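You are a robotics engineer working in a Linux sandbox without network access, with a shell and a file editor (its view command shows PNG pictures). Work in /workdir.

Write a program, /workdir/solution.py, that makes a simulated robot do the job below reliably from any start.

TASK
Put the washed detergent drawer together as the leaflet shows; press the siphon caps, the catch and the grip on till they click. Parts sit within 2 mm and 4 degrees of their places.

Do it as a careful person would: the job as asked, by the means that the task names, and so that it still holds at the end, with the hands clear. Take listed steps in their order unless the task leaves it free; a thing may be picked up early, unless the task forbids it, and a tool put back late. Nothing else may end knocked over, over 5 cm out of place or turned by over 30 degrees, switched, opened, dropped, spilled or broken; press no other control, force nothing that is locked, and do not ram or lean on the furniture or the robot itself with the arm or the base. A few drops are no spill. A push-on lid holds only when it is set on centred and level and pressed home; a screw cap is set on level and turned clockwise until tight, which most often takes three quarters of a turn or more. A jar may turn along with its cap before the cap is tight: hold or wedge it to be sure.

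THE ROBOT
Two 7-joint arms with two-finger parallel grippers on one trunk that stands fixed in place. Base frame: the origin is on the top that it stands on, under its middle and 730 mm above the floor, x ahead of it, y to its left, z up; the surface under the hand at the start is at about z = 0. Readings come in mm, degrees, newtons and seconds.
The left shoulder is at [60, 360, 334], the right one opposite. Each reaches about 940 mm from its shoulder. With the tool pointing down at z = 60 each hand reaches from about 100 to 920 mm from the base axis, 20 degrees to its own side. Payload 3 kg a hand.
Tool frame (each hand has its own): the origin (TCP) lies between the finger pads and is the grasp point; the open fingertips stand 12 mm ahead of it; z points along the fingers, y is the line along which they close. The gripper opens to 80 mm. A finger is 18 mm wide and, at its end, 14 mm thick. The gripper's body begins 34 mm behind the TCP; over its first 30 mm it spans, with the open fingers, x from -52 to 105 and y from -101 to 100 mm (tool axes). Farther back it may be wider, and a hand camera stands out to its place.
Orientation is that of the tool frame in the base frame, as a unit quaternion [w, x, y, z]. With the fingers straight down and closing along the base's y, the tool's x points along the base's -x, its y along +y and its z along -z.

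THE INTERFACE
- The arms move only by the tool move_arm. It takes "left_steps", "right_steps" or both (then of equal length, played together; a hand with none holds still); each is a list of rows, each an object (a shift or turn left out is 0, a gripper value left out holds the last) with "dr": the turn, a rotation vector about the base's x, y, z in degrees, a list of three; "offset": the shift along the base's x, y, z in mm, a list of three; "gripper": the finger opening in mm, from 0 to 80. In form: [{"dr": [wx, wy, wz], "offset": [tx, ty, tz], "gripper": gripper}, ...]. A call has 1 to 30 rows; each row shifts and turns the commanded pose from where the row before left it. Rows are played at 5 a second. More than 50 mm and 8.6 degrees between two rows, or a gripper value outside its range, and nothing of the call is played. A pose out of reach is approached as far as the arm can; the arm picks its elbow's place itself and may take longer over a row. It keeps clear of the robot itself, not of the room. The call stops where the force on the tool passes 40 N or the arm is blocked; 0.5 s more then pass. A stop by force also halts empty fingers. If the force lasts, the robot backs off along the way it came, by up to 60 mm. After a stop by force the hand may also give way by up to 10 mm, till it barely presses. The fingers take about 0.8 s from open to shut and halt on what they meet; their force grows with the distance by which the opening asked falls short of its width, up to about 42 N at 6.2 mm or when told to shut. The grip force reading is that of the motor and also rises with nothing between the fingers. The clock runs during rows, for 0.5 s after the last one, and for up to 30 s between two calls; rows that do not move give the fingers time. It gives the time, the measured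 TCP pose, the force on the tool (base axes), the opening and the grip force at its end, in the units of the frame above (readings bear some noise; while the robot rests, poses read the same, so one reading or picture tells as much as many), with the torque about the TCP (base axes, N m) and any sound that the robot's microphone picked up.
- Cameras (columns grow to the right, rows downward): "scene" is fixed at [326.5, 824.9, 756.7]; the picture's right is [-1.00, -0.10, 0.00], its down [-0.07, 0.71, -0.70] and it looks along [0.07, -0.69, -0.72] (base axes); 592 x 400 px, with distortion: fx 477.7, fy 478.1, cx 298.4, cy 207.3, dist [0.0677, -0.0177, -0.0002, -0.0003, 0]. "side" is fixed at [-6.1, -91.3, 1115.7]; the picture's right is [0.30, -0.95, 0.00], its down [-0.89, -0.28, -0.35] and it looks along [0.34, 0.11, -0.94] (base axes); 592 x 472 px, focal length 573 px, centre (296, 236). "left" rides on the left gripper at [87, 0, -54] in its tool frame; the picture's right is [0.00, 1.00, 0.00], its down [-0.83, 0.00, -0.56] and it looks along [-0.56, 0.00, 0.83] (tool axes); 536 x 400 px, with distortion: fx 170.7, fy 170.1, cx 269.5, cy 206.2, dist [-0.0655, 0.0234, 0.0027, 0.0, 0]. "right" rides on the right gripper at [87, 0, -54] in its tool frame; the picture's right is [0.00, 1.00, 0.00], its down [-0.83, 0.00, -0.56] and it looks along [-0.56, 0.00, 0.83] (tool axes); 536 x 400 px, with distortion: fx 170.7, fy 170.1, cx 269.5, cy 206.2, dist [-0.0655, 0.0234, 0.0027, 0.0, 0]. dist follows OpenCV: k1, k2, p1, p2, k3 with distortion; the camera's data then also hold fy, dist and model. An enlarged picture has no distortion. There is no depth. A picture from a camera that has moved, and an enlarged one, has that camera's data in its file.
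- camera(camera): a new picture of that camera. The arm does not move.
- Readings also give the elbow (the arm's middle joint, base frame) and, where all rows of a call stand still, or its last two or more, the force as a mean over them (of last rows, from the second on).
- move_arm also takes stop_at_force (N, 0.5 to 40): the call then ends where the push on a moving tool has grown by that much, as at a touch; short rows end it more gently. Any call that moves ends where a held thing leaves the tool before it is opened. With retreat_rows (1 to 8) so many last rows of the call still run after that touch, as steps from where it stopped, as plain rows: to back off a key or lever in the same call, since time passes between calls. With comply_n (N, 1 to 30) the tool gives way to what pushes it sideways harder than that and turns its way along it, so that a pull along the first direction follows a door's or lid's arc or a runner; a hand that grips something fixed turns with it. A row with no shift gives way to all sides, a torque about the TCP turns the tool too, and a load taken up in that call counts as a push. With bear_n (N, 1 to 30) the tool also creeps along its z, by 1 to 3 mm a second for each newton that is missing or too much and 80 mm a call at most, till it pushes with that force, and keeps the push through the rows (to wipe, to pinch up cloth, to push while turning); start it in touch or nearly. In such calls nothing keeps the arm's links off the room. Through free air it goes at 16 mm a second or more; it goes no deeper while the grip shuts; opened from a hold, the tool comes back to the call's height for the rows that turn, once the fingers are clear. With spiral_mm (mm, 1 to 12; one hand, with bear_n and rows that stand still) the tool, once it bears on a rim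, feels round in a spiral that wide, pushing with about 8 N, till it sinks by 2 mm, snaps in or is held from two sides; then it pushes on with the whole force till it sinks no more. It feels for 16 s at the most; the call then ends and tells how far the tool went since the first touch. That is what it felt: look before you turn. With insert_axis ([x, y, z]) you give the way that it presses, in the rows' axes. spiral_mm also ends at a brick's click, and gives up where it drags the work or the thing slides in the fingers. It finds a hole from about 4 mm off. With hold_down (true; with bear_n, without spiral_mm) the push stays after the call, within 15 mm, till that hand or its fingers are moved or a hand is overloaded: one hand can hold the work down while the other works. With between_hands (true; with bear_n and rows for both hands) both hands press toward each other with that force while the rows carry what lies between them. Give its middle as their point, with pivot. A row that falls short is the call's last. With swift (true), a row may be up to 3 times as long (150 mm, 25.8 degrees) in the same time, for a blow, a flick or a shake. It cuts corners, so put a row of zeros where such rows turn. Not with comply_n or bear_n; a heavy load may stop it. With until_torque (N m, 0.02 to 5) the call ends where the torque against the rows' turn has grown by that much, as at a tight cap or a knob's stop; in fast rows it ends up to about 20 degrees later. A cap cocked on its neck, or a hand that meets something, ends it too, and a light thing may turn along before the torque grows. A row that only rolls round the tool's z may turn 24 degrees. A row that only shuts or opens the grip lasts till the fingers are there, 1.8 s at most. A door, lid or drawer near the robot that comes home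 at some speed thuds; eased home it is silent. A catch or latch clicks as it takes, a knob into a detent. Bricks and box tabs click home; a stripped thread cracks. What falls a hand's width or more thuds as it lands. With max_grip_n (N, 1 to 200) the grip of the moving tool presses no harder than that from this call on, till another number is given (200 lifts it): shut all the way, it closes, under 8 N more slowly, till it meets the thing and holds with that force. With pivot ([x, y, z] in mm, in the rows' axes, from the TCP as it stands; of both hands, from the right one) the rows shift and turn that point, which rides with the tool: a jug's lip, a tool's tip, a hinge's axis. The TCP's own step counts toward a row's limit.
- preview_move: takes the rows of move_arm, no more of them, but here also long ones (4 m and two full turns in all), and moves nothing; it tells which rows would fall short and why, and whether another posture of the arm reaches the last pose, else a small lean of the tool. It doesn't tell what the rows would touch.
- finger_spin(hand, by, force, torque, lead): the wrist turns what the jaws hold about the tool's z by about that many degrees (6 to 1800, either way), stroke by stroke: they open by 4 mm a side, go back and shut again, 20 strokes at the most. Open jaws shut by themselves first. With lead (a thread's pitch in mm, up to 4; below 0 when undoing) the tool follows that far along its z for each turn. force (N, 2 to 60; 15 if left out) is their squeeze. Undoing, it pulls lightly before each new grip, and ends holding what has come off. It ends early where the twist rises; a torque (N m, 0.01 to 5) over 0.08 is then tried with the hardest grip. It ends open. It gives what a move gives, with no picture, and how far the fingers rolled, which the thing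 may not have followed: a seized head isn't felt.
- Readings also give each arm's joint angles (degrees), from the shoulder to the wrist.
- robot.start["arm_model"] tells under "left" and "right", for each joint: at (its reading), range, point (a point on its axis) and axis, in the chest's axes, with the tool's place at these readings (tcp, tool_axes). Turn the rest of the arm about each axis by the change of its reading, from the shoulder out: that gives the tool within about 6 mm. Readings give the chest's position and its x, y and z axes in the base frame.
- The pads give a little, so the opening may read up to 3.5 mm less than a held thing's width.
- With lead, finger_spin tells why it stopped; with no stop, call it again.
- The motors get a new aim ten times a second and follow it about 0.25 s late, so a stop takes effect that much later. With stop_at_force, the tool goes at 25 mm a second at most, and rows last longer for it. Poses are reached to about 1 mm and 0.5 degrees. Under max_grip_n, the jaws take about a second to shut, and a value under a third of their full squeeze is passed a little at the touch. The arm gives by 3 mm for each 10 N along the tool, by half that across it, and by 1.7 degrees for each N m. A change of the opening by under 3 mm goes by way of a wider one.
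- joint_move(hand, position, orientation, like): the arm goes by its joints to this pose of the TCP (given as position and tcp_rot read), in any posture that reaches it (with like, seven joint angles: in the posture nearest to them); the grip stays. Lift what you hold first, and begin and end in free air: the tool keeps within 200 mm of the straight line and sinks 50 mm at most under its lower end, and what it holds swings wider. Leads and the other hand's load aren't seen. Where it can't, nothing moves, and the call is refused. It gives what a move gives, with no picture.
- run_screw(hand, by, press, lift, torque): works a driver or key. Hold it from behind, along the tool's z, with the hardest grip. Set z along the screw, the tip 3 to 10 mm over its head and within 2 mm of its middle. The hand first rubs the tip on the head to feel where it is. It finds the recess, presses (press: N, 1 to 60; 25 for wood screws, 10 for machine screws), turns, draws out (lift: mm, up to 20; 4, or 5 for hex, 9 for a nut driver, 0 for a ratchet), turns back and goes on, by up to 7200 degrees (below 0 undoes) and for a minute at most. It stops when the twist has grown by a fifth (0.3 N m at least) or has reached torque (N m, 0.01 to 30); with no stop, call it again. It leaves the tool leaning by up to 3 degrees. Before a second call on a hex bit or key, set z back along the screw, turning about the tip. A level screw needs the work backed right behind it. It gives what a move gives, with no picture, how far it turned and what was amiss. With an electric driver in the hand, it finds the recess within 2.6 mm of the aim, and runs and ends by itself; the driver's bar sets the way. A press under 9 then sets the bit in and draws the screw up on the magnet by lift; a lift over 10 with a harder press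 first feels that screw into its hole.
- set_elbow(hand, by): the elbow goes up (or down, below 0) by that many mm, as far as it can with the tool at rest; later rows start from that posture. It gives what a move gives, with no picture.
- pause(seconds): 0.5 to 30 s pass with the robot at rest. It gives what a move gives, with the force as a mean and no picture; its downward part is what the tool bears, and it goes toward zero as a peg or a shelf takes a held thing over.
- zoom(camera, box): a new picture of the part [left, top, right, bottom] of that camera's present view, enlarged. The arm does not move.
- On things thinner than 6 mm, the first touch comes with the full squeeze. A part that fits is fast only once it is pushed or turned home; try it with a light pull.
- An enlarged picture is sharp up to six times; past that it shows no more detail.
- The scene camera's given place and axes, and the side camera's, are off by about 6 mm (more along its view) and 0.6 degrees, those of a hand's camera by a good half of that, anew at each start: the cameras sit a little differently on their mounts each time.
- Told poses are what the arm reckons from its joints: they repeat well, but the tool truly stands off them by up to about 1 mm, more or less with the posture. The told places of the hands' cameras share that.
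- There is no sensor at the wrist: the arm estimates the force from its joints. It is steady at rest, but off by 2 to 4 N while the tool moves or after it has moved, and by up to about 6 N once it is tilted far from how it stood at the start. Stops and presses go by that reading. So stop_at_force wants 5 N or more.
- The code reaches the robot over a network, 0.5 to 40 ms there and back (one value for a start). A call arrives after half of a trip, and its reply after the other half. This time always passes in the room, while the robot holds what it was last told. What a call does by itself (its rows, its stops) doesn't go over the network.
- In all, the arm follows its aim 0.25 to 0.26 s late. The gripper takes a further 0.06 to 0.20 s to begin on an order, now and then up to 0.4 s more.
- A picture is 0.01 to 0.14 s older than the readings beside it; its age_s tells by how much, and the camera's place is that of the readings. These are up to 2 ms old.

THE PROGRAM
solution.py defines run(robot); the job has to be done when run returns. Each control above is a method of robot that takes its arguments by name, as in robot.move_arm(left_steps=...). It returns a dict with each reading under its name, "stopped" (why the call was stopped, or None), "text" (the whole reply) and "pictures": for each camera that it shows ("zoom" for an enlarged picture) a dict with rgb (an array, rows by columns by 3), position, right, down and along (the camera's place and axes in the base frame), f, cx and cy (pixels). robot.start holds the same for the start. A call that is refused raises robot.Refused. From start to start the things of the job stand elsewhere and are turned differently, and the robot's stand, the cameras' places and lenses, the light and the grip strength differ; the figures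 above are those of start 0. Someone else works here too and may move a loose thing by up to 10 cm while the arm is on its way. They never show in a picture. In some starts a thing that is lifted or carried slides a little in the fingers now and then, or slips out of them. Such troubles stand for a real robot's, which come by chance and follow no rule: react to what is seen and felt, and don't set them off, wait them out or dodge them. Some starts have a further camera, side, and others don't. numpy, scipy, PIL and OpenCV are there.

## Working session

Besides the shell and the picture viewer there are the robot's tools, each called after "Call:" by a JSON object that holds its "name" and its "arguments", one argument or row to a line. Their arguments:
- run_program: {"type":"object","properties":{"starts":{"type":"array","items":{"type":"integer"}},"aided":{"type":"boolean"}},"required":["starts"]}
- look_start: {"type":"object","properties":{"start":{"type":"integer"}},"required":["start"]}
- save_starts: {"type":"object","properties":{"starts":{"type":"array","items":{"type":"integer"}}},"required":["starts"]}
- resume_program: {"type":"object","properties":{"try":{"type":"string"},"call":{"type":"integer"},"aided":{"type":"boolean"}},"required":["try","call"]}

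Start 0 reads:
t: 0.0
left_position: [627.5, 253.1, 268.9]
left_tcp_rot: [0.0, 0.0, 1.0, 0.0]
left_ft_force: [0.0, 0.0, 0.0]
left_wrist_torque: [0.0, 0.0, 0.0]
left_grip_width: 79.9
left_gripper_force: 0.1
left_joint angles: [6.0, 8.8, 4.8, 116.9, -0.9, 54.3, 11.3]
left_elbow: [188.0, 340.1, 634.3]
right_position: [517.7, -249.2, 321.9]
right_tcp_rot: [0.0, 0.0, 1.0, 0.0]
right_ft_force: [0.0, 0.0, 0.0]
right_wrist_torque: [0.0, 0.0, 0.0]
right_grip_width: 79.9
right_gripper_force: 0.1
right_joint angles: [8.1, -12.4, 5.2, 134.0, 1.3, 58.4, 12.6]
right_elbow: [71.0, -351.1, 659.9]
chest position: [0.2, -0.1, 334.0]
chest axes: [[1.0, 0.0, 0.0], [0.0, 1.0, 0.0], [0.0, 0.0, 1.0]]
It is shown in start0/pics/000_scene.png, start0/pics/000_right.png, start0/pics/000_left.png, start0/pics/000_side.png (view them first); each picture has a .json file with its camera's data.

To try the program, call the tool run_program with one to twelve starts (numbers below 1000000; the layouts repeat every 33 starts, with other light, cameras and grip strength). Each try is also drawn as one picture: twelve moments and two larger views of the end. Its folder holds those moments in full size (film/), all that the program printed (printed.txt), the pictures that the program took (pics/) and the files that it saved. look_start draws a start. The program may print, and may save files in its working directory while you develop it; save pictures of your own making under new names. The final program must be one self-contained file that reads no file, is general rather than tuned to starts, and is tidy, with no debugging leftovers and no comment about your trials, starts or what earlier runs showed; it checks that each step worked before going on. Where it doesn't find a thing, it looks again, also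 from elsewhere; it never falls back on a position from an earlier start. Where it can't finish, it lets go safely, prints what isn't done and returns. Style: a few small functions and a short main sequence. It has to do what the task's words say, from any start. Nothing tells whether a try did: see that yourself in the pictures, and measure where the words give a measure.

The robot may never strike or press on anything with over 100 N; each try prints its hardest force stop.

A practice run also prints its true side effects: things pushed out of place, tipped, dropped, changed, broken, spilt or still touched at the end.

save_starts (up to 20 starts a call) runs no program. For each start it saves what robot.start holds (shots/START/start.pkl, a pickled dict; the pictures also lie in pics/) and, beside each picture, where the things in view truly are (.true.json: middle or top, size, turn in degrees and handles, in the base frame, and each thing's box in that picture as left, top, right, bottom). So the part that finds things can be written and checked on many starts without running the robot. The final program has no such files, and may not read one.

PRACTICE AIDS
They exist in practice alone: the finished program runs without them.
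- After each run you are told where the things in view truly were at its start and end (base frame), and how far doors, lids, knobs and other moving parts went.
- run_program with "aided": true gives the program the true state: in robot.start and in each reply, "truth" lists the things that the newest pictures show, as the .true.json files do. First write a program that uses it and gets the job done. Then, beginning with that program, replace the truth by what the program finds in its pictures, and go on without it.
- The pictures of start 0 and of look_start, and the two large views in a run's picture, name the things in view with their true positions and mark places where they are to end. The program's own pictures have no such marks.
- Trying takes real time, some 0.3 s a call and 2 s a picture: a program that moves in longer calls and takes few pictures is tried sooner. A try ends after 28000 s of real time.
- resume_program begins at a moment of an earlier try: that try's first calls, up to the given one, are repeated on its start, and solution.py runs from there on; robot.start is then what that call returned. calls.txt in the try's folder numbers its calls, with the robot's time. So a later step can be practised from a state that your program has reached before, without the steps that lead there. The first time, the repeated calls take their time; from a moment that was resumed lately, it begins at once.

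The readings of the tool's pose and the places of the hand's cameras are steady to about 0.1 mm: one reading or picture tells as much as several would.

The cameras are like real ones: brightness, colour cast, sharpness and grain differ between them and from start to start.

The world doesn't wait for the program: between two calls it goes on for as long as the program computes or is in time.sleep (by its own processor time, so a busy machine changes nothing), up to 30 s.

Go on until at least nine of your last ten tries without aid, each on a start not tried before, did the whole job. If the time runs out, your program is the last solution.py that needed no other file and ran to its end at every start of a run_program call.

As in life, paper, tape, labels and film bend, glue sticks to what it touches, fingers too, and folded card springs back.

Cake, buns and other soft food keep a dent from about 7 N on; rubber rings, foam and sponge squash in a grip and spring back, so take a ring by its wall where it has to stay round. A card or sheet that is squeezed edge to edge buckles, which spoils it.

```bash
cd /workdir; ls -laR . | head -50; for f in start0/pics/*.json; do echo $f; cat $f; echo; done; nproc; free -g; python3 -c "import cv2, numpy, scipy; print(cv2.__version__, numpy.__version__, scipy.__version__)"; pip list 2>/dev/null
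```

```text
.:
total 16
drwxr-xr-x  4 agent agent 4096 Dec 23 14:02 .
drwxr-xr-x 22 root  root  4096 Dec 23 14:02 ..
drwxr-xr-x  2 agent agent 4096 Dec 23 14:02 pics
drwxr-xr-x  3 agent agent 4096 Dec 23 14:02 start0

./pics:
total 8
drwxr-xr-x 2 agent agent 4096 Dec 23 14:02 .
drwxr-xr-x 4 agent agent 4096 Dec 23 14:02 ..

./start0:
total 12
drwxr-xr-x 3 agent agent 4096 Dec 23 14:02 .
drwxr-xr-x 4 agent agent 4096 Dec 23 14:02 ..
drwxr-xr-x 2 agent agent 4096 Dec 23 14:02 pics

./start0/pics:
total 1396
drwxr-xr-x 2 agent agent   4096 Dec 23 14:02 .
drwxr-xr-x 3 agent agent   4096 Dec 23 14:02 ..
-rw-r--r-- 1 agent agent    268 Jan  1  1970 000_left.json
-rw-r--r-- 1 agent agent 328606 Jan  1  1970 000_left.png
-rw-r--r-- 1 agent agent    264 Jan  1  1970 000_right.json
-rw-r--r-- 1 agent agent 251798 Jan  1  1970 000_right.png
-rw-r--r-- 1 agent agent    276 Jan  1  1970 000_scene.json
-rw-r--r-- 1 agent agent 341909 Jan  1  1970 000_scene.png
-rw-r--r-- 1 agent agent    193 Jan  1  1970 000_side.json
-rw-r--r-- 1 agent agent 472183 Jan  1  1970 000_side.png
start0/pics/000_left.json
{"position": [539.9, 253.5, 323.3], "right": [-0.0006, 1.0, 0.0013], "down": [0.8267, -0.0002, 0.5626], "along": [0.5625, 0.0014, -0.8267], "f": 170.7, "cx": 269.5, "cy": 206.2, "fy": 170.1, "dist": [-0.0655, 0.0234, 0.0027, 0.0, 0], "model": "radial", "age_s": 0.114}
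start0/pics/000_right.json
{"position": [431.4, -249.6, 375.4], "right": [0.001, 1.0, 0.0007], "down": [0.8268, -0.0012, 0.5626], "along": [0.5626, 0.0, -0.8268], "f": 170.7, "cx": 269.5, "cy": 206.2, "fy": 170.1, "dist": [-0.0655, 0.0234, 0.0027, 0.0, 0], "model": "radial", "age_s": 0.125}
start0/pics/000_scene.json
{"position": [326.5, 824.9, 756.7], "right": [-0.9954, -0.0961, 0.0], "down": [-0.0689, 0.7131, -0.6977], "along": [0.0671, -0.6945, -0.7164], "f": 477.7, "cx": 298.4, "cy": 207.3, "fy": 478.1, "dist": [0.0677, -0.0177, -0.0002, -0.0003, 0], "model": "radial", "age_s": 0.127}
start0/pics/000_side.json
{"position": [-6.1, -91.3, 1115.7], "right": [0.3009, -0.9537, 0.0], "down": [-0.8926, -0.2816, -0.352], "along": [0.3357, 0.1059, -0.936], "f": 573.0, "cx": 296.0, "cy": 236.0, "age_s": 0.122}
2
               total        used        free      shared  buff/cache   available
Mem:               3           0           3           0           0           3
Swap:              0           0           0
4.12.0 2.3.5 1.16.1
```

View /workdir/start0/pics/000_scene.png

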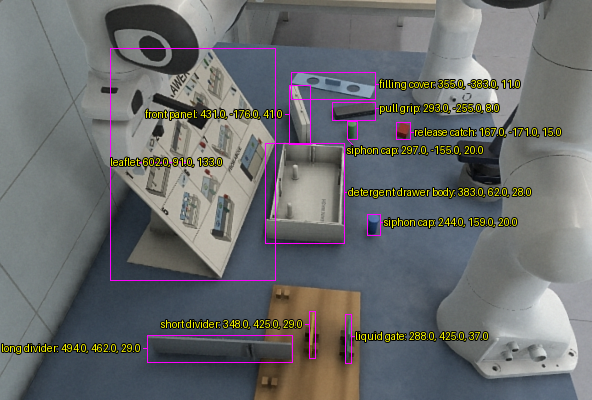

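View /workdir/start0/pics/000_side.png

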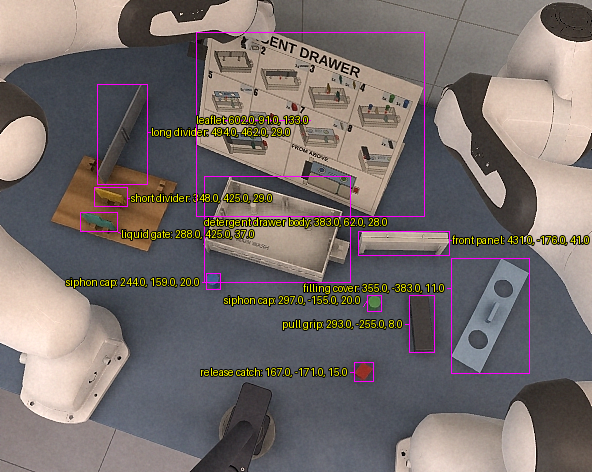

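View /workdir/start0/pics/000_left.png

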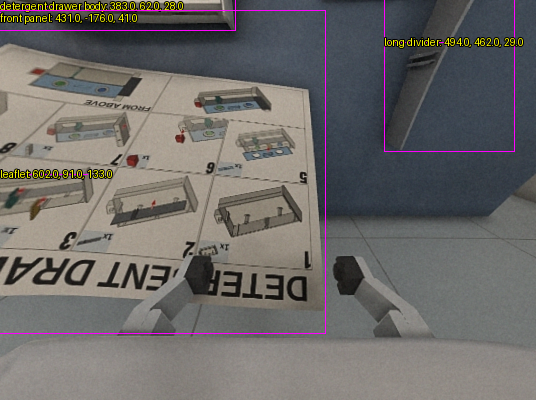

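View /workdir/start0/pics/000_right.png

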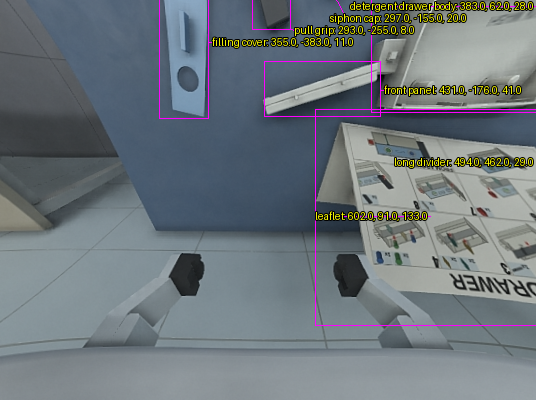

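Call:
{"name": "save_starts", "arguments": {
  "starts": [0,1,2,3,4,5,6,7,8,9,10,11,12,13,14,15,16,17,18,19]
}}

```text
shots/0: start.pkl, pics/000_scene.true.json, pics/000_right.true.json, pics/000_left.true.json, pics/000_side.true.json
shots/1: start.pkl, pics/000_scene.true.json, pics/000_right.true.json, pics/000_left.true.json, pics/000_side.true.json
shots/2: start.pkl, pics/000_scene.true.json, pics/000_right.true.json, pics/000_left.true.json, pics/000_side.true.json
shots/3: start.pkl, pics/000_scene.true.json, pics/000_right.true.json, pics/000_left.true.json, pics/000_side.true.json
shots/4: start.pkl, pics/000_scene.true.json, pics/000_right.true.json, pics/000_left.true.json, pics/000_side.true.json
shots/5: start.pkl, pics/000_scene.true.json, pics/000_right.true.json, pics/000_left.true.json, pics/000_side.true.json
shots/6: start.pkl, pics/000_scene.true.json, pics/000_right.true.json, pics/000_left.true.json, pics/000_side.true.json
shots/7: start.pkl, pics/000_scene.true.json, pics/000_right.true.json, pics/000_left.true.json, pics/000_side.true.json
shots/8: start.pkl, pics/000_scene.true.json, pics/000_right.true.json, pics/000_left.true.json, pics/000_side.true.json
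shots/9: start.pkl, pics/000_scene.true.json, pics/000_right.true.json, pics/000_left.true.json, pics/000_side.true.json
shots/10: start.pkl, pics/000_scene.true.json, pics/000_right.true.json, pics/000_left.true.json, pics/000_side.true.json
shots/11: start.pkl, pics/000_scene.true.json, pics/000_right.true.json, pics/000_left.true.json, pics/000_side.true.json
shots/12: start.pkl, pics/000_scene.true.json, pics/000_right.true.json, pics/000_left.true.json, pics/000_side.true.json
shots/13: start.pkl, pics/000_scene.true.json, pics/000_right.true.json, pics/000_left.true.json, pics/000_side.true.json
shots/14: start.pkl, pics/000_scene.true.json, pics/000_right.true.json, pics/000_left.true.json, pics/000_side.true.json
shots/15: start.pkl, pics/000_scene.true.json, pics/000_right.true.json, pics/000_left.true.json, pics/000_side.true.json
shots/16: start.pkl, pics/000_scene.true.json, pics/000_right.true.json, pics/000_left.true.json, pics/000_side.true.json
shots/17: start.pkl, pics/000_scene.true.json, pics/000_right.true.json, pics/000_left.true.json, pics/000_side.true.json
shots/18: start.pkl, pics/000_scene.true.json, pics/000_right.true.json, pics/000_left.true.json, pics/000_side.true.json
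shots/19: start.pkl, pics/000_scene.true.json, pics/000_right.true.json, pics/000_left.true.json, pics/000_side.true.json
```

Call:
{"name": "save_starts", "arguments": {
  "starts": [20,21,22,23,24,25,26,27,28,29,30,31,32]
}}

```text
shots/20: start.pkl, pics/000_scene.true.json, pics/000_right.true.json, pics/000_left.true.json, pics/000_side.true.json
shots/21: start.pkl, pics/000_scene.true.json, pics/000_right.true.json, pics/000_left.true.json, pics/000_side.true.json
shots/22: start.pkl, pics/000_scene.true.json, pics/000_right.true.json, pics/000_left.true.json, pics/000_side.true.json
shots/23: start.pkl, pics/000_scene.true.json, pics/000_right.true.json, pics/000_left.true.json, pics/000_side.true.json
shots/24: start.pkl, pics/000_scene.true.json, pics/000_right.true.json, pics/000_left.true.json, pics/000_side.true.json
shots/25: start.pkl, pics/000_scene.true.json, pics/000_right.true.json, pics/000_left.true.json, pics/000_side.true.json
shots/26: start.pkl, pics/000_scene.true.json, pics/000_right.true.json, pics/000_left.true.json, pics/000_side.true.json
shots/27: start.pkl, pics/000_scene.true.json, pics/000_right.true.json, pics/000_left.true.json, pics/000_side.true.json
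shots/28: start.pkl, pics/000_scene.true.json, pics/000_right.true.json, pics/000_left.true.json, pics/000_side.true.json
shots/29: start.pkl, pics/000_scene.true.json, pics/000_right.true.json, pics/000_left.true.json, pics/000_side.true.json
shots/30: start.pkl, pics/000_scene.true.json, pics/000_right.true.json, pics/000_left.true.json, pics/000_side.true.json
shots/31: start.pkl, pics/000_scene.true.json, pics/000_right.true.json, pics/000_left.true.json, pics/000_side.true.json
shots/32: start.pkl, pics/000_scene.true.json, pics/000_right.true.json, pics/000_left.true.json, pics/000_side.true.json
```

```bash
cd /workdir; ls shots/0 shots/0/pics; cat shots/0/pics/000_scene.true.json; echo; cat shots/0/pics/000_side.true.json; python3 -c "
import pickle
d=pickle.load(open('shots/0/start.pkl','rb'))
for k,v in d.items():
    if k=='pictures':
        for c,p in v.items(): print(c,{a:(b if a!='rgb' else b.shape) for a,b in p.items()})
    else: print(k,':',v)
"
```

```text
shots/0:
pics
start.pkl

shots/0/pics:
000_left.json
000_left.png
000_left.true.json
000_right.json
000_right.png
000_right.true.json
000_scene.json
000_scene.png
000_scene.true.json
000_side.json
000_side.png
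000_side.true.json
{"time_s": 0.0, "things": [{"name": "detergent drawer body", "centre": [383.0, 62.0, 28.0], "size": [276.0, 156.0, 55.0], "yaw": -89.0, "tilt": 0, "foot_top_z": [0.0, 55.0], "box": [265, 143, 344, 243]}, {"name": "long divider", "centre": [494.0, 462.0, 29.0], "size": [233.0, 14.0, 51.0], "yaw": -179.0, "tilt": 2, "foot_top_z": [0.0, 59.0], "box": [147, 335, 292, 362]}, {"name": "short divider", "centre": [348.0, 425.0, 29.0], "size": [61.0, 4.0, 47.0], "yaw": -90.0, "tilt": 0, "foot_top_z": [6.0, 53.0], "box": [309, 311, 315, 358]}, {"name": "liquid gate", "centre": [288.0, 425.0, 37.0], "size": [67.0, 4.0, 62.0], "yaw": -90.0, "tilt": 0, "foot_top_z": [6.0, 68.0], "box": [345, 314, 351, 363]}, {"name": "filling cover", "centre": [355.0, -383.0, 11.0], "size": [233.0, 61.0, 22.0], "yaw": 166.0, "tilt": 0, "foot_top_z": [0.0, 22.0], "box": [291, 72, 375, 99]}, {"name": "front panel", "centre": [431.0, -176.0, 41.0], "size": [22.0, 168.0, 81.0], "yaw": -163.0, "tilt": 0, "foot_top_z": [0.0, 81.0], "box": [289, 85, 310, 144]}, {"name": "siphon cap", "centre": [244.0, 159.0, 20.0], "size": [24.0, 24.0, 40.0], "yaw": -28.0, "tilt": 0, "foot_top_z": [0.0, 40.0], "box": [367, 214, 380, 235]}, {"name": "siphon cap", "centre": [297.0, -155.0, 20.0], "size": [24.0, 24.0, 40.0], "yaw": 95.0, "tilt": 0, "foot_top_z": [0.0, 40.0], "box": [347, 121, 357, 139]}, {"name": "pull grip", "centre": [293.0, -255.0, 8.0], "size": [37.0, 110.0, 16.0], "yaw": 109.0, "tilt": 0, "foot_top_z": [0.0, 16.0], "box": [332, 102, 375, 120]}, {"name": "release catch", "centre": [167.0, -171.0, 15.0], "size": [22.0, 26.0, 30.0], "yaw": 69.0, "tilt": 0, "foot_top_z": [0.0, 30.0], "box": [396, 122, 410, 139]}, {"name": "leaflet", "centre": [602.0, 91.0, 133.0], "size": [420.0, 193.0, 265.0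], "yaw": -96.0, "tilt": 0, "foot_top_z": [0.0, 265.0], "box": [110, 48, 275, 280]}]}
{"time_s": 0.0, "things": [{"name": "detergent drawer body", "centre": [383.0, 62.0, 28.0], "size": [276.0, 156.0, 55.0], "yaw": -89.0, "tilt": 0, "foot_top_z": [0.0, 55.0], "box": [204, 176, 350, 282]}, {"name": "long divider", "centre": [494.0, 462.0, 29.0], "size": [233.0, 14.0, 51.0], "yaw": -179.0, "tilt": 2, "foot_top_z": [0.0, 59.0], "box": [97, 84, 147, 184]}, {"name": "short divider", "centre": [348.0, 425.0, 29.0], "size": [61.0, 4.0, 47.0], "yaw": -90.0, "tilt": 0, "foot_top_z": [6.0, 53.0], "box": [94, 187, 127, 206]}, {"name": "liquid gate", "centre": [288.0, 425.0, 37.0], "size": [67.0, 4.0, 62.0], "yaw": -90.0, "tilt": 0, "foot_top_z": [6.0, 68.0], "box": [80, 212, 117, 231]}, {"name": "filling cover", "centre": [355.0, -383.0, 11.0], "size": [233.0, 61.0, 22.0], "yaw": 166.0, "tilt": 0, "foot_top_z": [0.0, 22.0], "box": [451, 258, 529, 373]}, {"name": "front panel", "centre": [431.0, -176.0, 41.0], "size": [22.0, 168.0, 81.0], "yaw": -163.0, "tilt": 0, "foot_top_z": [0.0, 81.0], "box": [358, 231, 449, 255]}, {"name": "siphon cap", "centre": [244.0, 159.0, 20.0], "size": [24.0, 24.0, 40.0], "yaw": -28.0, "tilt": 0, "foot_top_z": [0.0, 40.0], "box": [206, 273, 220, 289]}, {"name": "siphon cap", "centre": [297.0, -155.0, 20.0], "size": [24.0, 24.0, 40.0], "yaw": 95.0, "tilt": 0, "foot_top_z": [0.0, 40.0], "box": [367, 295, 381, 311]}, {"name": "pull grip", "centre": [293.0, -255.0, 8.0], "size": [37.0, 110.0, 16.0], "yaw": 109.0, "tilt": 0, "foot_top_z": [0.0, 16.0], "box": [409, 295, 434, 352]}, {"name": "release catch", "centre": [167.0, -171.0, 15.0], "size": [22.0, 26.0, 30.0], "yaw": 69.0, "tilt": 0, "foot_top_z": [0.0, 30.0], "box": [354, 362, 373, 381]}, {"name": "leaflet",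 "centre": [602.0, 91.0, 133.0], "size": [420.0, 193.0, 265.0], "yaw": -96.0, "tilt": 0, "foot_top_z": [0.0, 265.0], "box": [196, 32, 424, 216]}]}stopped : None
text : t: 0.0
left_position: [627.5, 253.1, 268.9]
left_tcp_rot: [0.0, 0.0, 1.0, 0.0]
left_ft_force: [0.0, 0.0, 0.0]
left_wrist_torque: [0.0, 0.0, 0.0]
left_grip_width: 79.9
left_gripper_force: 0.1
left_joint angles: [6.0, 8.8, 4.8, 116.9, -0.9, 54.3, 11.3]
left_elbow: [188.0, 340.1, 634.3]
right_position: [517.7, -249.2, 321.9]
right_tcp_rot: [0.0, 0.0, 1.0, 0.0]
right_ft_force: [0.0, 0.0, 0.0]
right_wrist_torque: [0.0, 0.0, 0.0]
right_grip_width: 79.9
right_gripper_force: 0.1
right_joint angles: [8.1, -12.4, 5.2, 134.0, 1.3, 58.4, 12.6]
right_elbow: [71.0, -351.1, 659.9]
chest position: [0.2, -0.1, 334.0]
chest axes: [[1.0, 0.0, 0.0], [0.0, 1.0, 0.0], [0.0, 0.0, 1.0]]
t : 0.0
left_position : [627.5, 253.1, 268.9]
left_tcp_rot : [0.0, 0.0, 1.0, 0.0]
left_ft_force : [0.0, 0.0, 0.0]
left_wrist_torque : [0.0, 0.0, 0.0]
left_grip_width : 79.9
left_gripper_force : 0.1
left_joint angles : [6.0, 8.8, 4.8, 116.9, -0.9, 54.3, 11.3]
left_elbow : [188.0, 340.1, 634.3]
right_position : [517.7, -249.2, 321.9]
right_tcp_rot : [0.0, 0.0, 1.0, 0.0]
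right_ft_force : [0.0, 0.0, 0.0]
right_wrist_torque : [0.0, 0.0, 0.0]
right_grip_width : 79.9
right_gripper_force : 0.1
right_joint angles : [8.1, -12.4, 5.2, 134.0, 1.3, 58.4, 12.6]
right_elbow : [71.0, -351.1, 659.9]
chest position : [0.2, -0.1, 334.0]
chest axes : [[1.0, 0.0, 0.0], [0.0, 1.0, 0.0], [0.0, 0.0, 1.0]]
scene {'position': array([326.5, 824.9, 756.7]), 'right': array([-0.9954, -0.0961,  0.    ]), 'down': array([-0.0689,  0.7131, -0.6977]), 'along': array([ 0.0671, -0.6945, -0.7164]), 'f': 477.7, 'cx': 298.4, 'cy': 207.3, 'fy': 478.1, 'dist': array([ 0.0677, -0.0177, -0.0002, -0.0003,  0.    ]), 'model': 'radial', 'age_s': 0.127, 'rgb': (400, 592, 3)}
right {'position': array([ 431.4, -249.6,  375.4]), 'right': array([1.e-03, 1.e+00, 7.e-04]), 'down': array([ 0.8268, -0.0012,  0.5626]), 'along': array([ 0.5626,  0.    , -0.8268]), 'f': 170.7, 'cx': 269.5, 'cy': 206.2, 'fy': 170.1, 'dist': array([-0.0655,  0.0234,  0.0027,  0.    ,  0.    ]), 'model': 'radial', 'age_s': 0.125, 'rgb': (400, 536, 3)}
left {'position': array([539.9, 253.5, 323.3]), 'right': array([-6.0e-04,  1.0e+00,  1.3e-03]), 'down': array([ 8.267e-01, -2.000e-04,  5.626e-01]), 'along': array([ 0.5625,  0.0014, -0.8267]), 'f': 170.7, 'cx': 269.5, 'cy': 206.2, 'fy': 170.1, 'dist': array([-0.0655,  0.0234,  0.0027,  0.    ,  0.    ]), 'model': 'radial', 'age_s': 0.114, 'rgb': (400, 536, 3)}
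side {'position': array([  -6.1,  -91.3, 1115.7]), 'right': array([ 0.3009, -0.9537,  0.    ]), 'down': array([-0.8926, -0.2816, -0.352 ]), 'along': array([ 0.3357,  0.1059, -0.936 ]), 'f': 573.0, 'cx': 296.0, 'cy': 236.0, 'age_s': 0.122, 'rgb': (472, 592, 3)}
arm_model : {'left': {'at': [6.02, 8.85, 4.79, 116.94, -0.92, 54.29, 11.32], 'range': [[-164.0, 164.0], [-99.0, 99.0], [-164.0, 164.0], [6.0, 174.0], [-164.0, 164.0], [-33.0, 179.0], [-209.0, 119.0]], 'point': [[60.0, 360.0, 0.0], [60.0, 360.0, 0.0], [108.3, 354.9, 312.3], [188.4, 339.5, 299.6], [541.5, 270.4, 142.2], [541.5, 270.4, 142.2], [627.7, 253.2, 35.2]], 'axis': [[0.0, 0.0, -1.0], [0.1049, 0.9945, 0.0], [-0.1529, 0.0161, -0.9881], [0.1866, 0.9823, -0.0128], [-0.7959, 0.1588, 0.5843], [0.1958, 0.9806, 0.0001], [0.0007, -0.0003, 1.0]], 'slides': [False, False, False, False, False, False, False], 'tcp': [627.7, 253.2, -64.8], 'tool_axes': [[-1.0, -0.0005, 0.0007], [-0.0005, 1.0, 0.0003], [-0.0007, 0.0003, -1.0]]}, 'right': {'at': [8.14, -12.44, 5.25, 134.04, 1.34, 58.38, 12.59], 'range': [[-164.0, 164.0], [-99.0, 99.0], [-164.0, 164.0], [6.0, 174.0], [-164.0, 164.0], [-33.0, 179.0], [-209.0, 119.0]], 'point': [[60.0, -360.0, 0.0], [60.0, -360.0, 0.0], [-7.4, -369.6, 308.6], [71.0, -350.8, 326.3], [431.9, -268.4, 195.1], [431.9, -268.4, 195.1], [517.7, -249.2, 88.0]], 'axis': [[0.0, 0.0, 1.0], [-0.1417, 0.9899, 0.0], [-0.2132, -0.0305, 0.9765], [-0.2295, 0.9731, -0.0197], [0.8309, 0.1853, -0.5246], [-0.2175, 0.9761, 0.0003], [-0.0005, 0.0002, -1.0]], 'slides': [False, False, False, False, False, False, False], 'tcp': [517.7, -249.2, -12.0], 'tool_axes': [[-1.0, 0.0005, 0.0005], [0.0005, 1.0, 0.0002], [-0.0005, 0.0002, -1.0]]}}
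```

```bash
cd /workdir; cat > tr.py <<'E'
import json,glob,pickle
def truth(s):
    T={}
    for f in sorted(glob.glob(f'/workdir/shots/{s}/pics/*.true.json')):
        for t in json.load(open(f))['things']:
            T[(t['name'],tuple(t['centre']))]=t
    return sorted(T.values(),key=lambda t:t['name'])
def start(s): return pickle.load(open(f'/workdir/shots/{s}/start.pkl','rb'))
E
python3 -c "
from tr import *
import collections
D=collections.defaultdict(list)
for s in range(33):
    for t in truth(s): D[t['name']].append((s,t))
for n,l in D.items():
    print(n)
    print('  '+' | '.join(f\"{s}:{','.join(str(int(x)) for x in t['centre'])} y{int(t['yaw'])}\"+(f' t{t[\"tilt\"]}' if t['tilt'] else '') for s,t in l))
    print('  sizes',collections.Counter(tuple(int(x) for x in t['size']) for s,t in l))
"
python3 -c "
from tr import *
import numpy as np, cv2
for k in range(3):
    ims=[]
    for s in range(k*12,k*12+12):
        if s<33:
            im=start(s)['pictures']['side']['rgb'][:,:,::-1].copy(); im=cv2.resize(im,(500,400)); cv2.putText(im,str(s),(5,25),0,0.8,(0,255,255),2)
        else: im=np.zeros((400,500,3),np.uint8)
        ims.append(im)
    cv2.imwrite(f'pics/side{k}.png',np.vstack([np.hstack(ims[i*4:i*4+4]) for i in range(3)]))
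"
```

```text
detergent drawer body
  0:383,62,28 y-89 | 1:295,150,28 y-179 | 2:163,55,28 y-100 | 3:357,-42,28 y-89 | 4:229,136,28 y-68 | 5:264,41,28 y-174 | 6:365,65,28 y-95 | 7:244,117,28 y59 | 8:391,55,28 y-76 | 9:292,-27,28 y-5 | 10:353,-45,28 y97 | 11:341,-32,28 y-88 | 12:285,11,28 y-22 | 13:341,26,28 y95 | 14:388,-8,28 y-82 | 15:277,150,28 y85 | 16:225,105,28 y-172 | 17:315,26,28 y3 | 18:407,126,28 y-96 | 19:152,74,28 y94 | 20:248,90,28 y18 | 21:156,108,28 y-97 | 22:251,-21,28 y61 | 23:208,154,28 y-179 | 24:390,-234,28 y-94 | 25:227,-62,28 y-19 | 26:271,184,28 y179 | 27:315,18,28 y-170 | 28:249,74,28 y157 | 29:336,-69,28 y-89 | 30:297,266,28 y166 | 31:345,51,28 y-87 | 32:368,19,28 y-97
  sizes Counter({(276, 156, 55): 33})
filling cover
  0:355,-383,11 y166 | 1:305,-372,11 y164 | 2:211,-560,11 y10 | 3:287,-561,11 y-120 | 4:275,-183,11 y-93 | 5:179,-140,11 y-14 | 6:418,-320,11 y-116 | 7:262,-410,11 y-69 | 8:189,-12,11 y-114 | 9:335,-324,11 y-90 | 10:515,-283,11 y172 | 11:247,-432,11 y-90 | 12:336,-331,11 y-88 | 13:286,-308,11 y-83 | 14:287,-374,11 y-2 | 15:330,-339,11 y67 | 16:345,-204,11 y-94 | 17:320,-366,11 y-91 | 18:305,-185,11 y-98 | 19:329,-593,11 y-94 | 20:256,-181,11 y-169 | 21:446,-242,11 y171 | 22:198,-584,11 y-48 | 23:139,-180,11 y102 | 24:164,-636,11 y19 | 25:351,-369,11 y-91 | 26:309,-79,11 y-95 | 27:316,-397,11 y-60 | 28:389,-342,11 y-57 | 29:324,-354,11 y-75 | 30:381,42,11 y1 | 31:336,-278,11 y-95 | 32:277,-265,11 y-177
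  sizes Counter({(233, 61, 22): 33})
front panel
  0:431,-176,41 y-163 | 1:553,-256,41 y-83 | 2:413,-106,41 y-179 | 3:511,-405,41 y-174 | 4:442,-115,41 y-93 | 5:410,-340,41 y-158 | 6:606,-265,41 y-172 | 7:590,-294,41 y173 | 8:478,-225,41 y-168 | 9:563,-237,41 y-41 | 10:423,-388,41 y100 | 11:440,-306,41 y-179 | 12:584,-281,41 y153 | 13:635,-305,41 y40 | 14:589,-224,41 y5 | 15:547,-182,41 y70 | 16:591,-335,41 y-90 | 17:599,-323,41 y-90 | 18:504,-283,41 y-109 | 19:461,-521,41 y12 | 20:433,-349,41 y88 | 21:338,-112,41 y-86 | 22:344,-319,41 y24 | 23:433,150,41 y-157 | 24:583,-528,41 y-39 | 25:483,-399,41 y-71 | 26:132,-84,41 y-172 | 27:261,-204,41 y75 | 28:549,-302,41 y4 | 29:588,-403,41 y-67 | 30:366,-142,41 y120 | 31:495,-353,41 y23 | 32:471,-282,41 y174
  sizes Counter({(22, 168, 81): 33})
leaflet
  0:602,91,133 y-96 | 1:634,91,133 y-89 | 2:629,5,133 y-80 | 3:585,25,133 y-97 | 4:542,156,133 y-99 | 5:590,199,133 y-93 | 6:655,63,133 y-85 | 7:620,195,133 y-97 | 8:661,88,133 y-90 | 9:625,93,133 y-91 | 10:647,23,133 y-93 | 11:580,114,133 y-84 | 12:608,56,133 y-90 | 13:622,55,133 y-103 | 14:638,128,133 y-80 | 15:638,132,133 y-98 | 16:579,83,133 y-77 | 17:655,4,133 y-89 | 18:647,63,133 y-84 | 19:578,-153,133 y-81 | 20:629,-18,133 y-94 | 21:577,256,133 y-81 | 22:652,-114,133 y-90 | 23:640,224,133 y-95 | 24:638,-177,133 y-92 | 25:612,-21,133 y-85 | 26:665,230,133 y-89 | 27:635,-94,133 y-86 | 28:639,25,133 y-93 | 29:620,-91,133 y-93 | 30:612,329,133 y-97 | 31:613,109,133 y-100 | 32:594,140,133 y-86
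  sizes Counter({(420, 193, 265): 33})
liquid gate
  0:288,425,37 y-90 | 1:288,425,37 y-90 | 2:288,225,37 y-90 | 3:288,275,37 y-90 | 4:238,425,37 y-90 | 5:288,425,37 y-90 | 6:288,375,37 y-90 | 7:288,375,37 y-90 | 8:288,425,37 y-90 | 9:288,325,37 y-90 | 10:288,325,37 y-90 | 11:238,325,37 y-90 | 12:288,325,37 y-90 | 13:288,325,37 y-90 | 14:288,325,37 y-90 | 15:288,425,37 y-90 | 16:288,325,37 y-90 | 17:288,275,37 y-90 | 18:288,425,37 y-90 | 19:288,225,37 y-90 | 20:288,325,37 y-90 | 21:288,425,37 y-90 | 22:288,225,37 y-90 | 23:288,425,37 y-90 | 24:288,125,37 y-90 | 25:288,325,37 y-90 | 26:288,525,37 y-90 | 27:288,275,37 y-90 | 28:288,375,37 y-90 | 29:288,225,37 y-90 | 30:288,525,37 y-90 | 31:288,325,37 y-90 | 32:288,325,37 y-90
  sizes Counter({(67, 4, 62): 33})
long divider
  0:494,462,29 y-179 t2 | 1:424,363,32 y-63 | 2:463,134,26 y87 | 3:359,374,32 y174 | 4:410,457,6 y92 t90 | 5:200,374,26 y-61 | 6:469,368,26 y96 | 7:408,375,32 y-90 | 8:189,318,26 y63 | 9:225,259,26 y90 | 10:394,153,26 y-8 | 11:207,190,7 y-167 t90 | 12:203,289,26 y90 | 13:460,385,6 y96 t90 | 14:176,101,26 y-135 | 15:501,439,29 y-27 t2 | 16:382,359,32 y-85 | 17:273,198,32 y-173 | 18:170,341,26 y76 | 19:453,232,14 y-56 t90 | 20:447,383,26 y106 | 21:306,283,26 y0 | 22:454,296,8 y65 t91 | 23:472,419,26 y95 | 24:248,-17,26 y166 | 25:491,333,29 y174 t2 | 26:380,371,6 y-3 t90 | 27:512,365,26 y-44 | 28:484,413,7 y-115 t90 | 29:534,307,26 y-70 | 30:153,509,26 y95 | 31:178,9,26 y-76 | 32:68,130,26 y-30
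  sizes Counter({(233, 14, 51): 33})
pull grip
  0:293,-255,8 y109 | 1:424,-39,8 y172 | 2:417,-264,8 y72 | 3:276,-287,8 y155 | 4:122,-220,8 y172 | 5:474,-166,8 y54 | 6:190,-64,8 y96 | 7:362,-134,8 y150 | 8:158,-205,8 y8 | 9:424,-243,8 y3 | 10:189,13,8 y3 | 11:544,-349,8 y56 | 12:434,-194,8 y-14 | 13:491,-381,8 y151 | 14:164,-145,8 y79 | 15:319,-151,8 y83 | 16:542,-226,8 y71 | 17:145,-180,8 y-94 | 18:160,-157,8 y-106 | 19:314,-302,8 y5 | 20:464,-238,8 y14 | 21:201,-300,8 y141 | 22:433,-519,8 y-43 | 23:494,-132,8 y112 | 24:214,-165,8 y24 | 25:438,38,8 y155 | 26:471,44,8 y3 | 27:308,-129,8 y97 | 28:384,-171,8 y109 | 29:213,-567,8 y-132 | 30:206,72,8 y173 | 31:439,-169,8 y4 | 32:170,-132,8 y-147
  sizes Counter({(37, 110, 16): 33})
release catch
  0:167,-171,15 y69 | 1:266,26,15 y-3 | 2:495,-484,15 y24 | 3:449,-387,15 y-103 | 4:456,-186,15 y93 | 5:280,-281,15 y146 | 6:205,-171,15 y-132 | 7:154,-118,15 y-110 | 8:319,-133,15 y92 | 9:138,-204,15 y-64 | 10:284,-443,15 y109 | 11:158,-61,15 y-1 | 12:477,-309,15 y90 | 13:421,-216,15 y-128 | 14:331,-267,15 y26 | 15:217,-246,15 y-102 | 16:169,-236,15 y-88 | 17:170,-354,15 y113 | 18:402,-71,15 y139 | 19:317,-190,15 y162 | 20:198,-386,15 y130 | 21:293,51,15 y-101 | 22:538,-403,15 y-131 | 23:432,-321,15 y44 | 24:296,-494,15 y-24 | 25:210,-436,15 y-71 | 26:270,72,15 y-174 | 27:405,-152,15 y-168 | 28:265,-299,15 y-12 | 29:418,-260,15 y21 | 30:222,-94,15 y-172 | 31:249,-330,15 y-130 | 32:412,-360,15 y103
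  sizes Counter({(22, 26, 30): 33})
short divider
  0:348,425,29 y-90 | 1:348,425,29 y-90 | 2:348,225,29 y-90 | 3:348,275,29 y-90 | 4:298,425,29 y-90 | 5:348,425,29 y-90 | 6:348,375,29 y-90 | 7:348,375,29 y-90 | 8:348,425,29 y-90 | 9:348,325,29 y-90 | 10:348,325,29 y-90 | 11:298,325,29 y-90 | 12:348,325,29 y-90 | 13:348,325,29 y-90 | 14:348,325,29 y-90 | 15:348,425,29 y-90 | 16:348,325,29 y-90 | 17:348,275,29 y-90 | 18:348,425,29 y-90 | 19:348,225,29 y-90 | 20:348,325,29 y-90 | 21:348,425,29 y-90 | 22:348,225,29 y-90 | 23:348,425,29 y-90 | 24:348,125,29 y-90 | 25:348,325,29 y-90 | 26:348,525,29 y-90 | 27:348,275,29 y-90 | 28:348,375,29 y-90 | 29:348,225,29 y-90 | 30:348,525,29 y-90 | 31:348,325,29 y-90 | 32:348,325,29 y-90
  sizes Counter({(61, 4, 47): 33})
siphon cap
  0:244,159,20 y-28 | 0:297,-155,20 y95 | 1:483,-151,20 y167 | 1:247,-31,20 y152 | 2:284,-202,20 y133 | 2:176,-178,20 y77 | 3:564,-239,20 y-99 | 3:171,-93,20 y-117 | 4:633,-113,20 y-7 | 4:152,-114,20 y-29 | 5:509,-74,20 y-53 | 5:644,-169,20 y67 | 6:390,-129,20 y128 | 6:144,54,20 y106 | 7:290,-91,20 y-7 | 7:499,-251,20 y154 | 8:285,-226,20 y117 | 8:214,179,20 y160 | 9:444,-361,20 y30 | 9:184,-443,20 y173 | 10:218,-117,20 y-128 | 10:360,-239,20 y60 | 11:154,-119,20 y161 | 11:173,-420,20 y-62 | 12:216,-326,20 y71 | 12:357,-151,20 y30 | 13:160,-50,20 y23 | 13:130,-183,20 y-73 | 14:253,-90,20 y159 | 14:422,-288,20 y-121 | 15:148,-160,20 y-35 | 15:445,-73,20 y-122 | 16:247,-108,20 y-148 | 16:437,-237,20 y74 | 17:216,-258,20 y-156 | 17:421,-247,20 y85 | 18:266,186,20 y-29 | 18:251,32,20 y-23 | 19:275,-413,20 y-80 | 19:278,-125,20 y4 | 20:436,39,20 y62 | 20:220,-76,20 y90 | 21:352,103,20 y-137 | 21:498,-111,20 y-99 | 22:270,-434,20 y73 | 22:459,-202,20 y-157 | 23:323,-165,20 y-25 | 23:146,18,20 y-114 | 24:400,-570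,20 y-16 | 24:318,-414,20 y-92 | 25:264,-274,20 y96 | 25:195,-225,20 y60 | 26:118,71,20 y55 | 26:223,18,20 y-38 | 27:433,-267,20 y15 | 27:608,-387,20 y-174 | 28:131,-233,20 y-80 | 28:454,-104,20 y-117 | 29:470,-162,20 y-114 | 29:165,-142,20 y55 | 30:205,-233,20 y-109 | 30:663,21,20 y43 | 31:255,-194,20 y-92 | 31:212,-210,20 y-102 | 32:602,-192,20 y-32 | 32:541,-180,20 y14
  sizes Counter({(24, 24, 40): 66})
```

View /workdir/pics/side0.png

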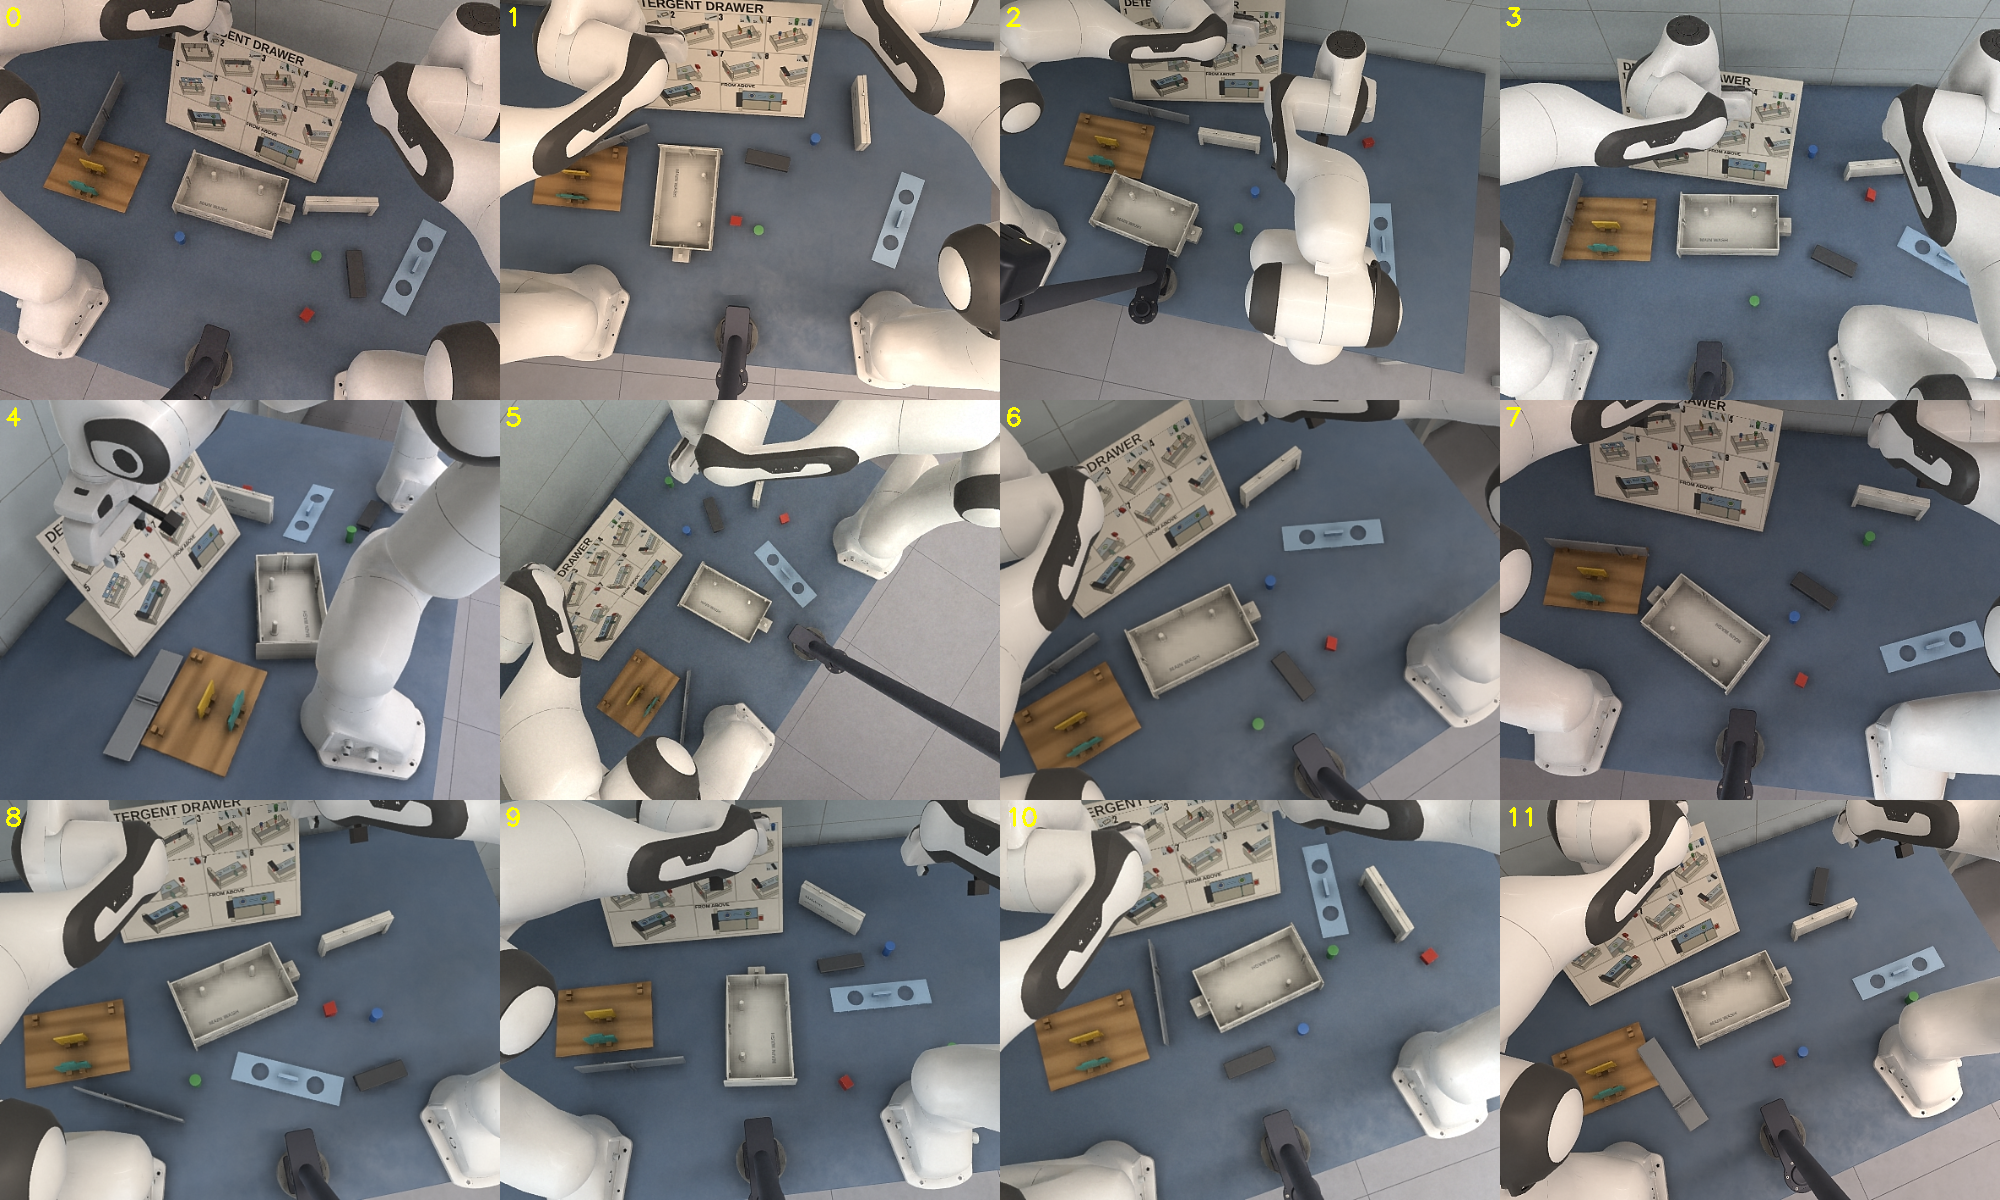

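```bash
cd /workdir; cat > solution.py <<'E'
import numpy as np
def run(robot):
    r=robot.move_arm(left_steps=[{"offset":[-20,40,20]}]*8, right_steps=[{"offset":[0,-30,10]}]*8)
    print(r['text'], r['pictures'].keys())
    r=robot.camera(camera='side')
    print(r['text'])
    for box in ([190,20,430,220],[200,30,290,110],[255,45,345,125],[305,60,415,140],[195,75,285,155],[260,90,350,170],[320,105,410,185],[280,135,385,215],[195,110,285,190],[195,170,355,290],[45,150,185,260],[350,220,460,265],[340,280,540,390]):
        r=robot.zoom(camera='side',box=box)
        p=r['pictures']['zoom']; print({a:(b if a!='rgb' else b.shape) for a,b in p.items()})
    print(r['text'])
E
```

```text
(no output)
```

Call:
{"name": "run_program", "arguments": {
  "starts": [0],
  "aided": true
}}

```text
start 0: the program ran to its end; ended at 3 s after 15 calls; force stops 0; side effects: none; picture: runs/003_start0/film.png
truly, at the start (base frame, mm): detergent drawer body middle [383.0, 62.0, 28.0], turned -89.0 degrees; long divider middle [494.0, 462.0, 29.0], turned -179.0 degrees; short divider middle [348.0, 425.0, 29.0], turned -90.0 degrees; liquid gate middle [288.0, 425.0, 37.0], turned -90.0 degrees; filling cover middle [355.0, -383.0, 11.0], turned 166.0 degrees; front panel middle [431.0, -176.0, 41.0], turned -163.0 degrees; siphon cap middle [244.0, 159.0, 20.0], turned -28.0 degrees; siphon cap middle [297.0, -155.0, 20.0], turned 95.0 degrees; pull grip middle [293.0, -255.0, 8.0], turned 109.0 degrees; release catch middle [167.0, -171.0, 15.0], turned 69.0 degrees; leaflet middle [602.0, 91.0, 133.0], turned -96.0 degrees
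truly, at the end (base frame, mm): detergent drawer body middle [383.0, 62.0, 28.0], turned -89.0 degrees; long divider middle [494.0, 462.0, 29.0], turned -179.0 degrees; short divider middle [348.0, 425.0, 29.0], turned -90.0 degrees; liquid gate middle [288.0, 425.0, 37.0], turned -90.0 degrees; filling cover middle [355.0, -383.0, 11.0], turned 166.0 degrees; front panel middle [431.0, -176.0, 41.0], turned -163.0 degrees; siphon cap middle [244.0, 159.0, 20.0], turned -28.0 degrees; siphon cap middle [297.0, -155.0, 20.0], turned 95.0 degrees; pull grip middle [293.0, -255.0, 8.0], turned 109.0 degrees; release catch middle [167.0, -171.0, 15.0], turned 69.0 degrees
816, -0.352 ]), 'along': array([ 0.3357,  0.1059, -0.936 ]), 'f': 3083.5, 'cx': -48.4, 'cy': 967.9, 'age_s': 0.096, 'rgb': (472, 592, 3)}
{'position': array([  -6.1,  -91.3, 1115.7]), 'right': array([ 0.3009, -0.9537,  0.    ]), 'down': array([-0.8926, -0.2816, -0.352 ]), 'along': array([ 0.3357,  0.1059, -0.936 ]), 'f': 3380.4, 'cx': 626.4, 'cy': 949.9, 'age_s': 0.102, 'rgb': (472, 592, 3)}
{'position': array([  -6.1,  -91.3, 1115.7]), 'right': array([ 0.3009, -0.9537,  0.    ]), 'down': array([-0.8926, -0.2816, -0.352 ]), 'along': array([ 0.3357,  0.1059, -0.936 ]), 'f': 3380.4, 'cx': 242.9, 'cy': 861.4, 'age_s': 0.122, 'rgb': (472, 592, 3)}
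{'position': array([  -6.1,  -91.3, 1115.7]), 'right': array([ 0.3009, -0.9537,  0.    ]), 'down': array([-0.8926, -0.2816, -0.352 ]), 'along': array([ 0.3357,  0.1059, -0.936 ]), 'f': 3380.4, 'cx': -111.1, 'cy': 772.9, 'age_s': 0.119, 'rgb': (472, 592, 3)}
{'position': array([  -6.1,  -91.3, 1115.7]), 'right': array([ 0.3009, -0.9537,  0.    ]), 'down': array([-0.8926, -0.2816, -0.352 ]), 'along': array([ 0.3357,  0.1059, -0.936 ]), 'f': 3230.3, 'cx': 90.2, 'cy': 579.9, 'age_s': 0.106, 'rgb': (472, 592, 3)}
{'position': array([  -6.1,  -91.3, 1115.7]), 'right': array([ 0.3009, -0.9537,  0.    ]), 'down': array([-0.8926, -0.2816, -0.352 ]), 'along': array([ 0.3357,  0.1059, -0.936 ]), 'f': 3380.4, 'cx': 626.4, 'cy': 743.4, 'age_s': 0.102, 'rgb': (472, 592, 3)}
{'position': array([  -6.1,  -91.3, 1115.7]), 'right': array([ 0.3009, -0.9537,  0.    ]), 'down': array([-0.8926, -0.2816, -0.352 ]), 'along': array([ 0.3357,  0.1059, -0.936 ]), 'f': 2119.9, 'cx': 373.7, 'cy': 258.2, 'age_s': 0.122, 'rgb': (472, 592, 3)}
{'position': array([  -6.1,  -91.3, 1115.7]), 'right': array([ 0.3009, -0.9537,  0.    ]), 'down': array([-0.8926, -0.2816, -0.352 ]), 'along': array([ 0.3357,  0.1059, -0.936 ]), 'f': 2422.8, 'cx': 1061.4, 'cy': 367.1, 'age_s': 0.119, 'rgb': (472, 592, 3)}
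{'position': array([  -6.1,  -91.3, 1115.7]), 'right': array([ 0.3009, -0.9537,  0.    ]), 'down': array([-0.8926, -0.2816, -0.352 ]), 'along': array([ 0.3357,  0.1059, -0.936 ]), 'f': 3083.5, 'cx': -290.6, 'cy': 201.0, 'age_s': 0.116, 'rgb': (472, 592, 3)}
{'position': array([  -6.1,  -91.3, 1115.7]), 'right': array([ 0.3009, -0.9537,  0.    ]), 'down': array([-0.8926, -0.2816, -0.352 ]), 'along': array([ 0.3357,  0.1059, -0.936 ]), 'f': 1695.9, 'cx': -130.2, 'cy': -57.0, 'age_s': 0.112, 'rgb': (472, 592, 3)}
2.96 times; it has an f, cx and cy of its own
```

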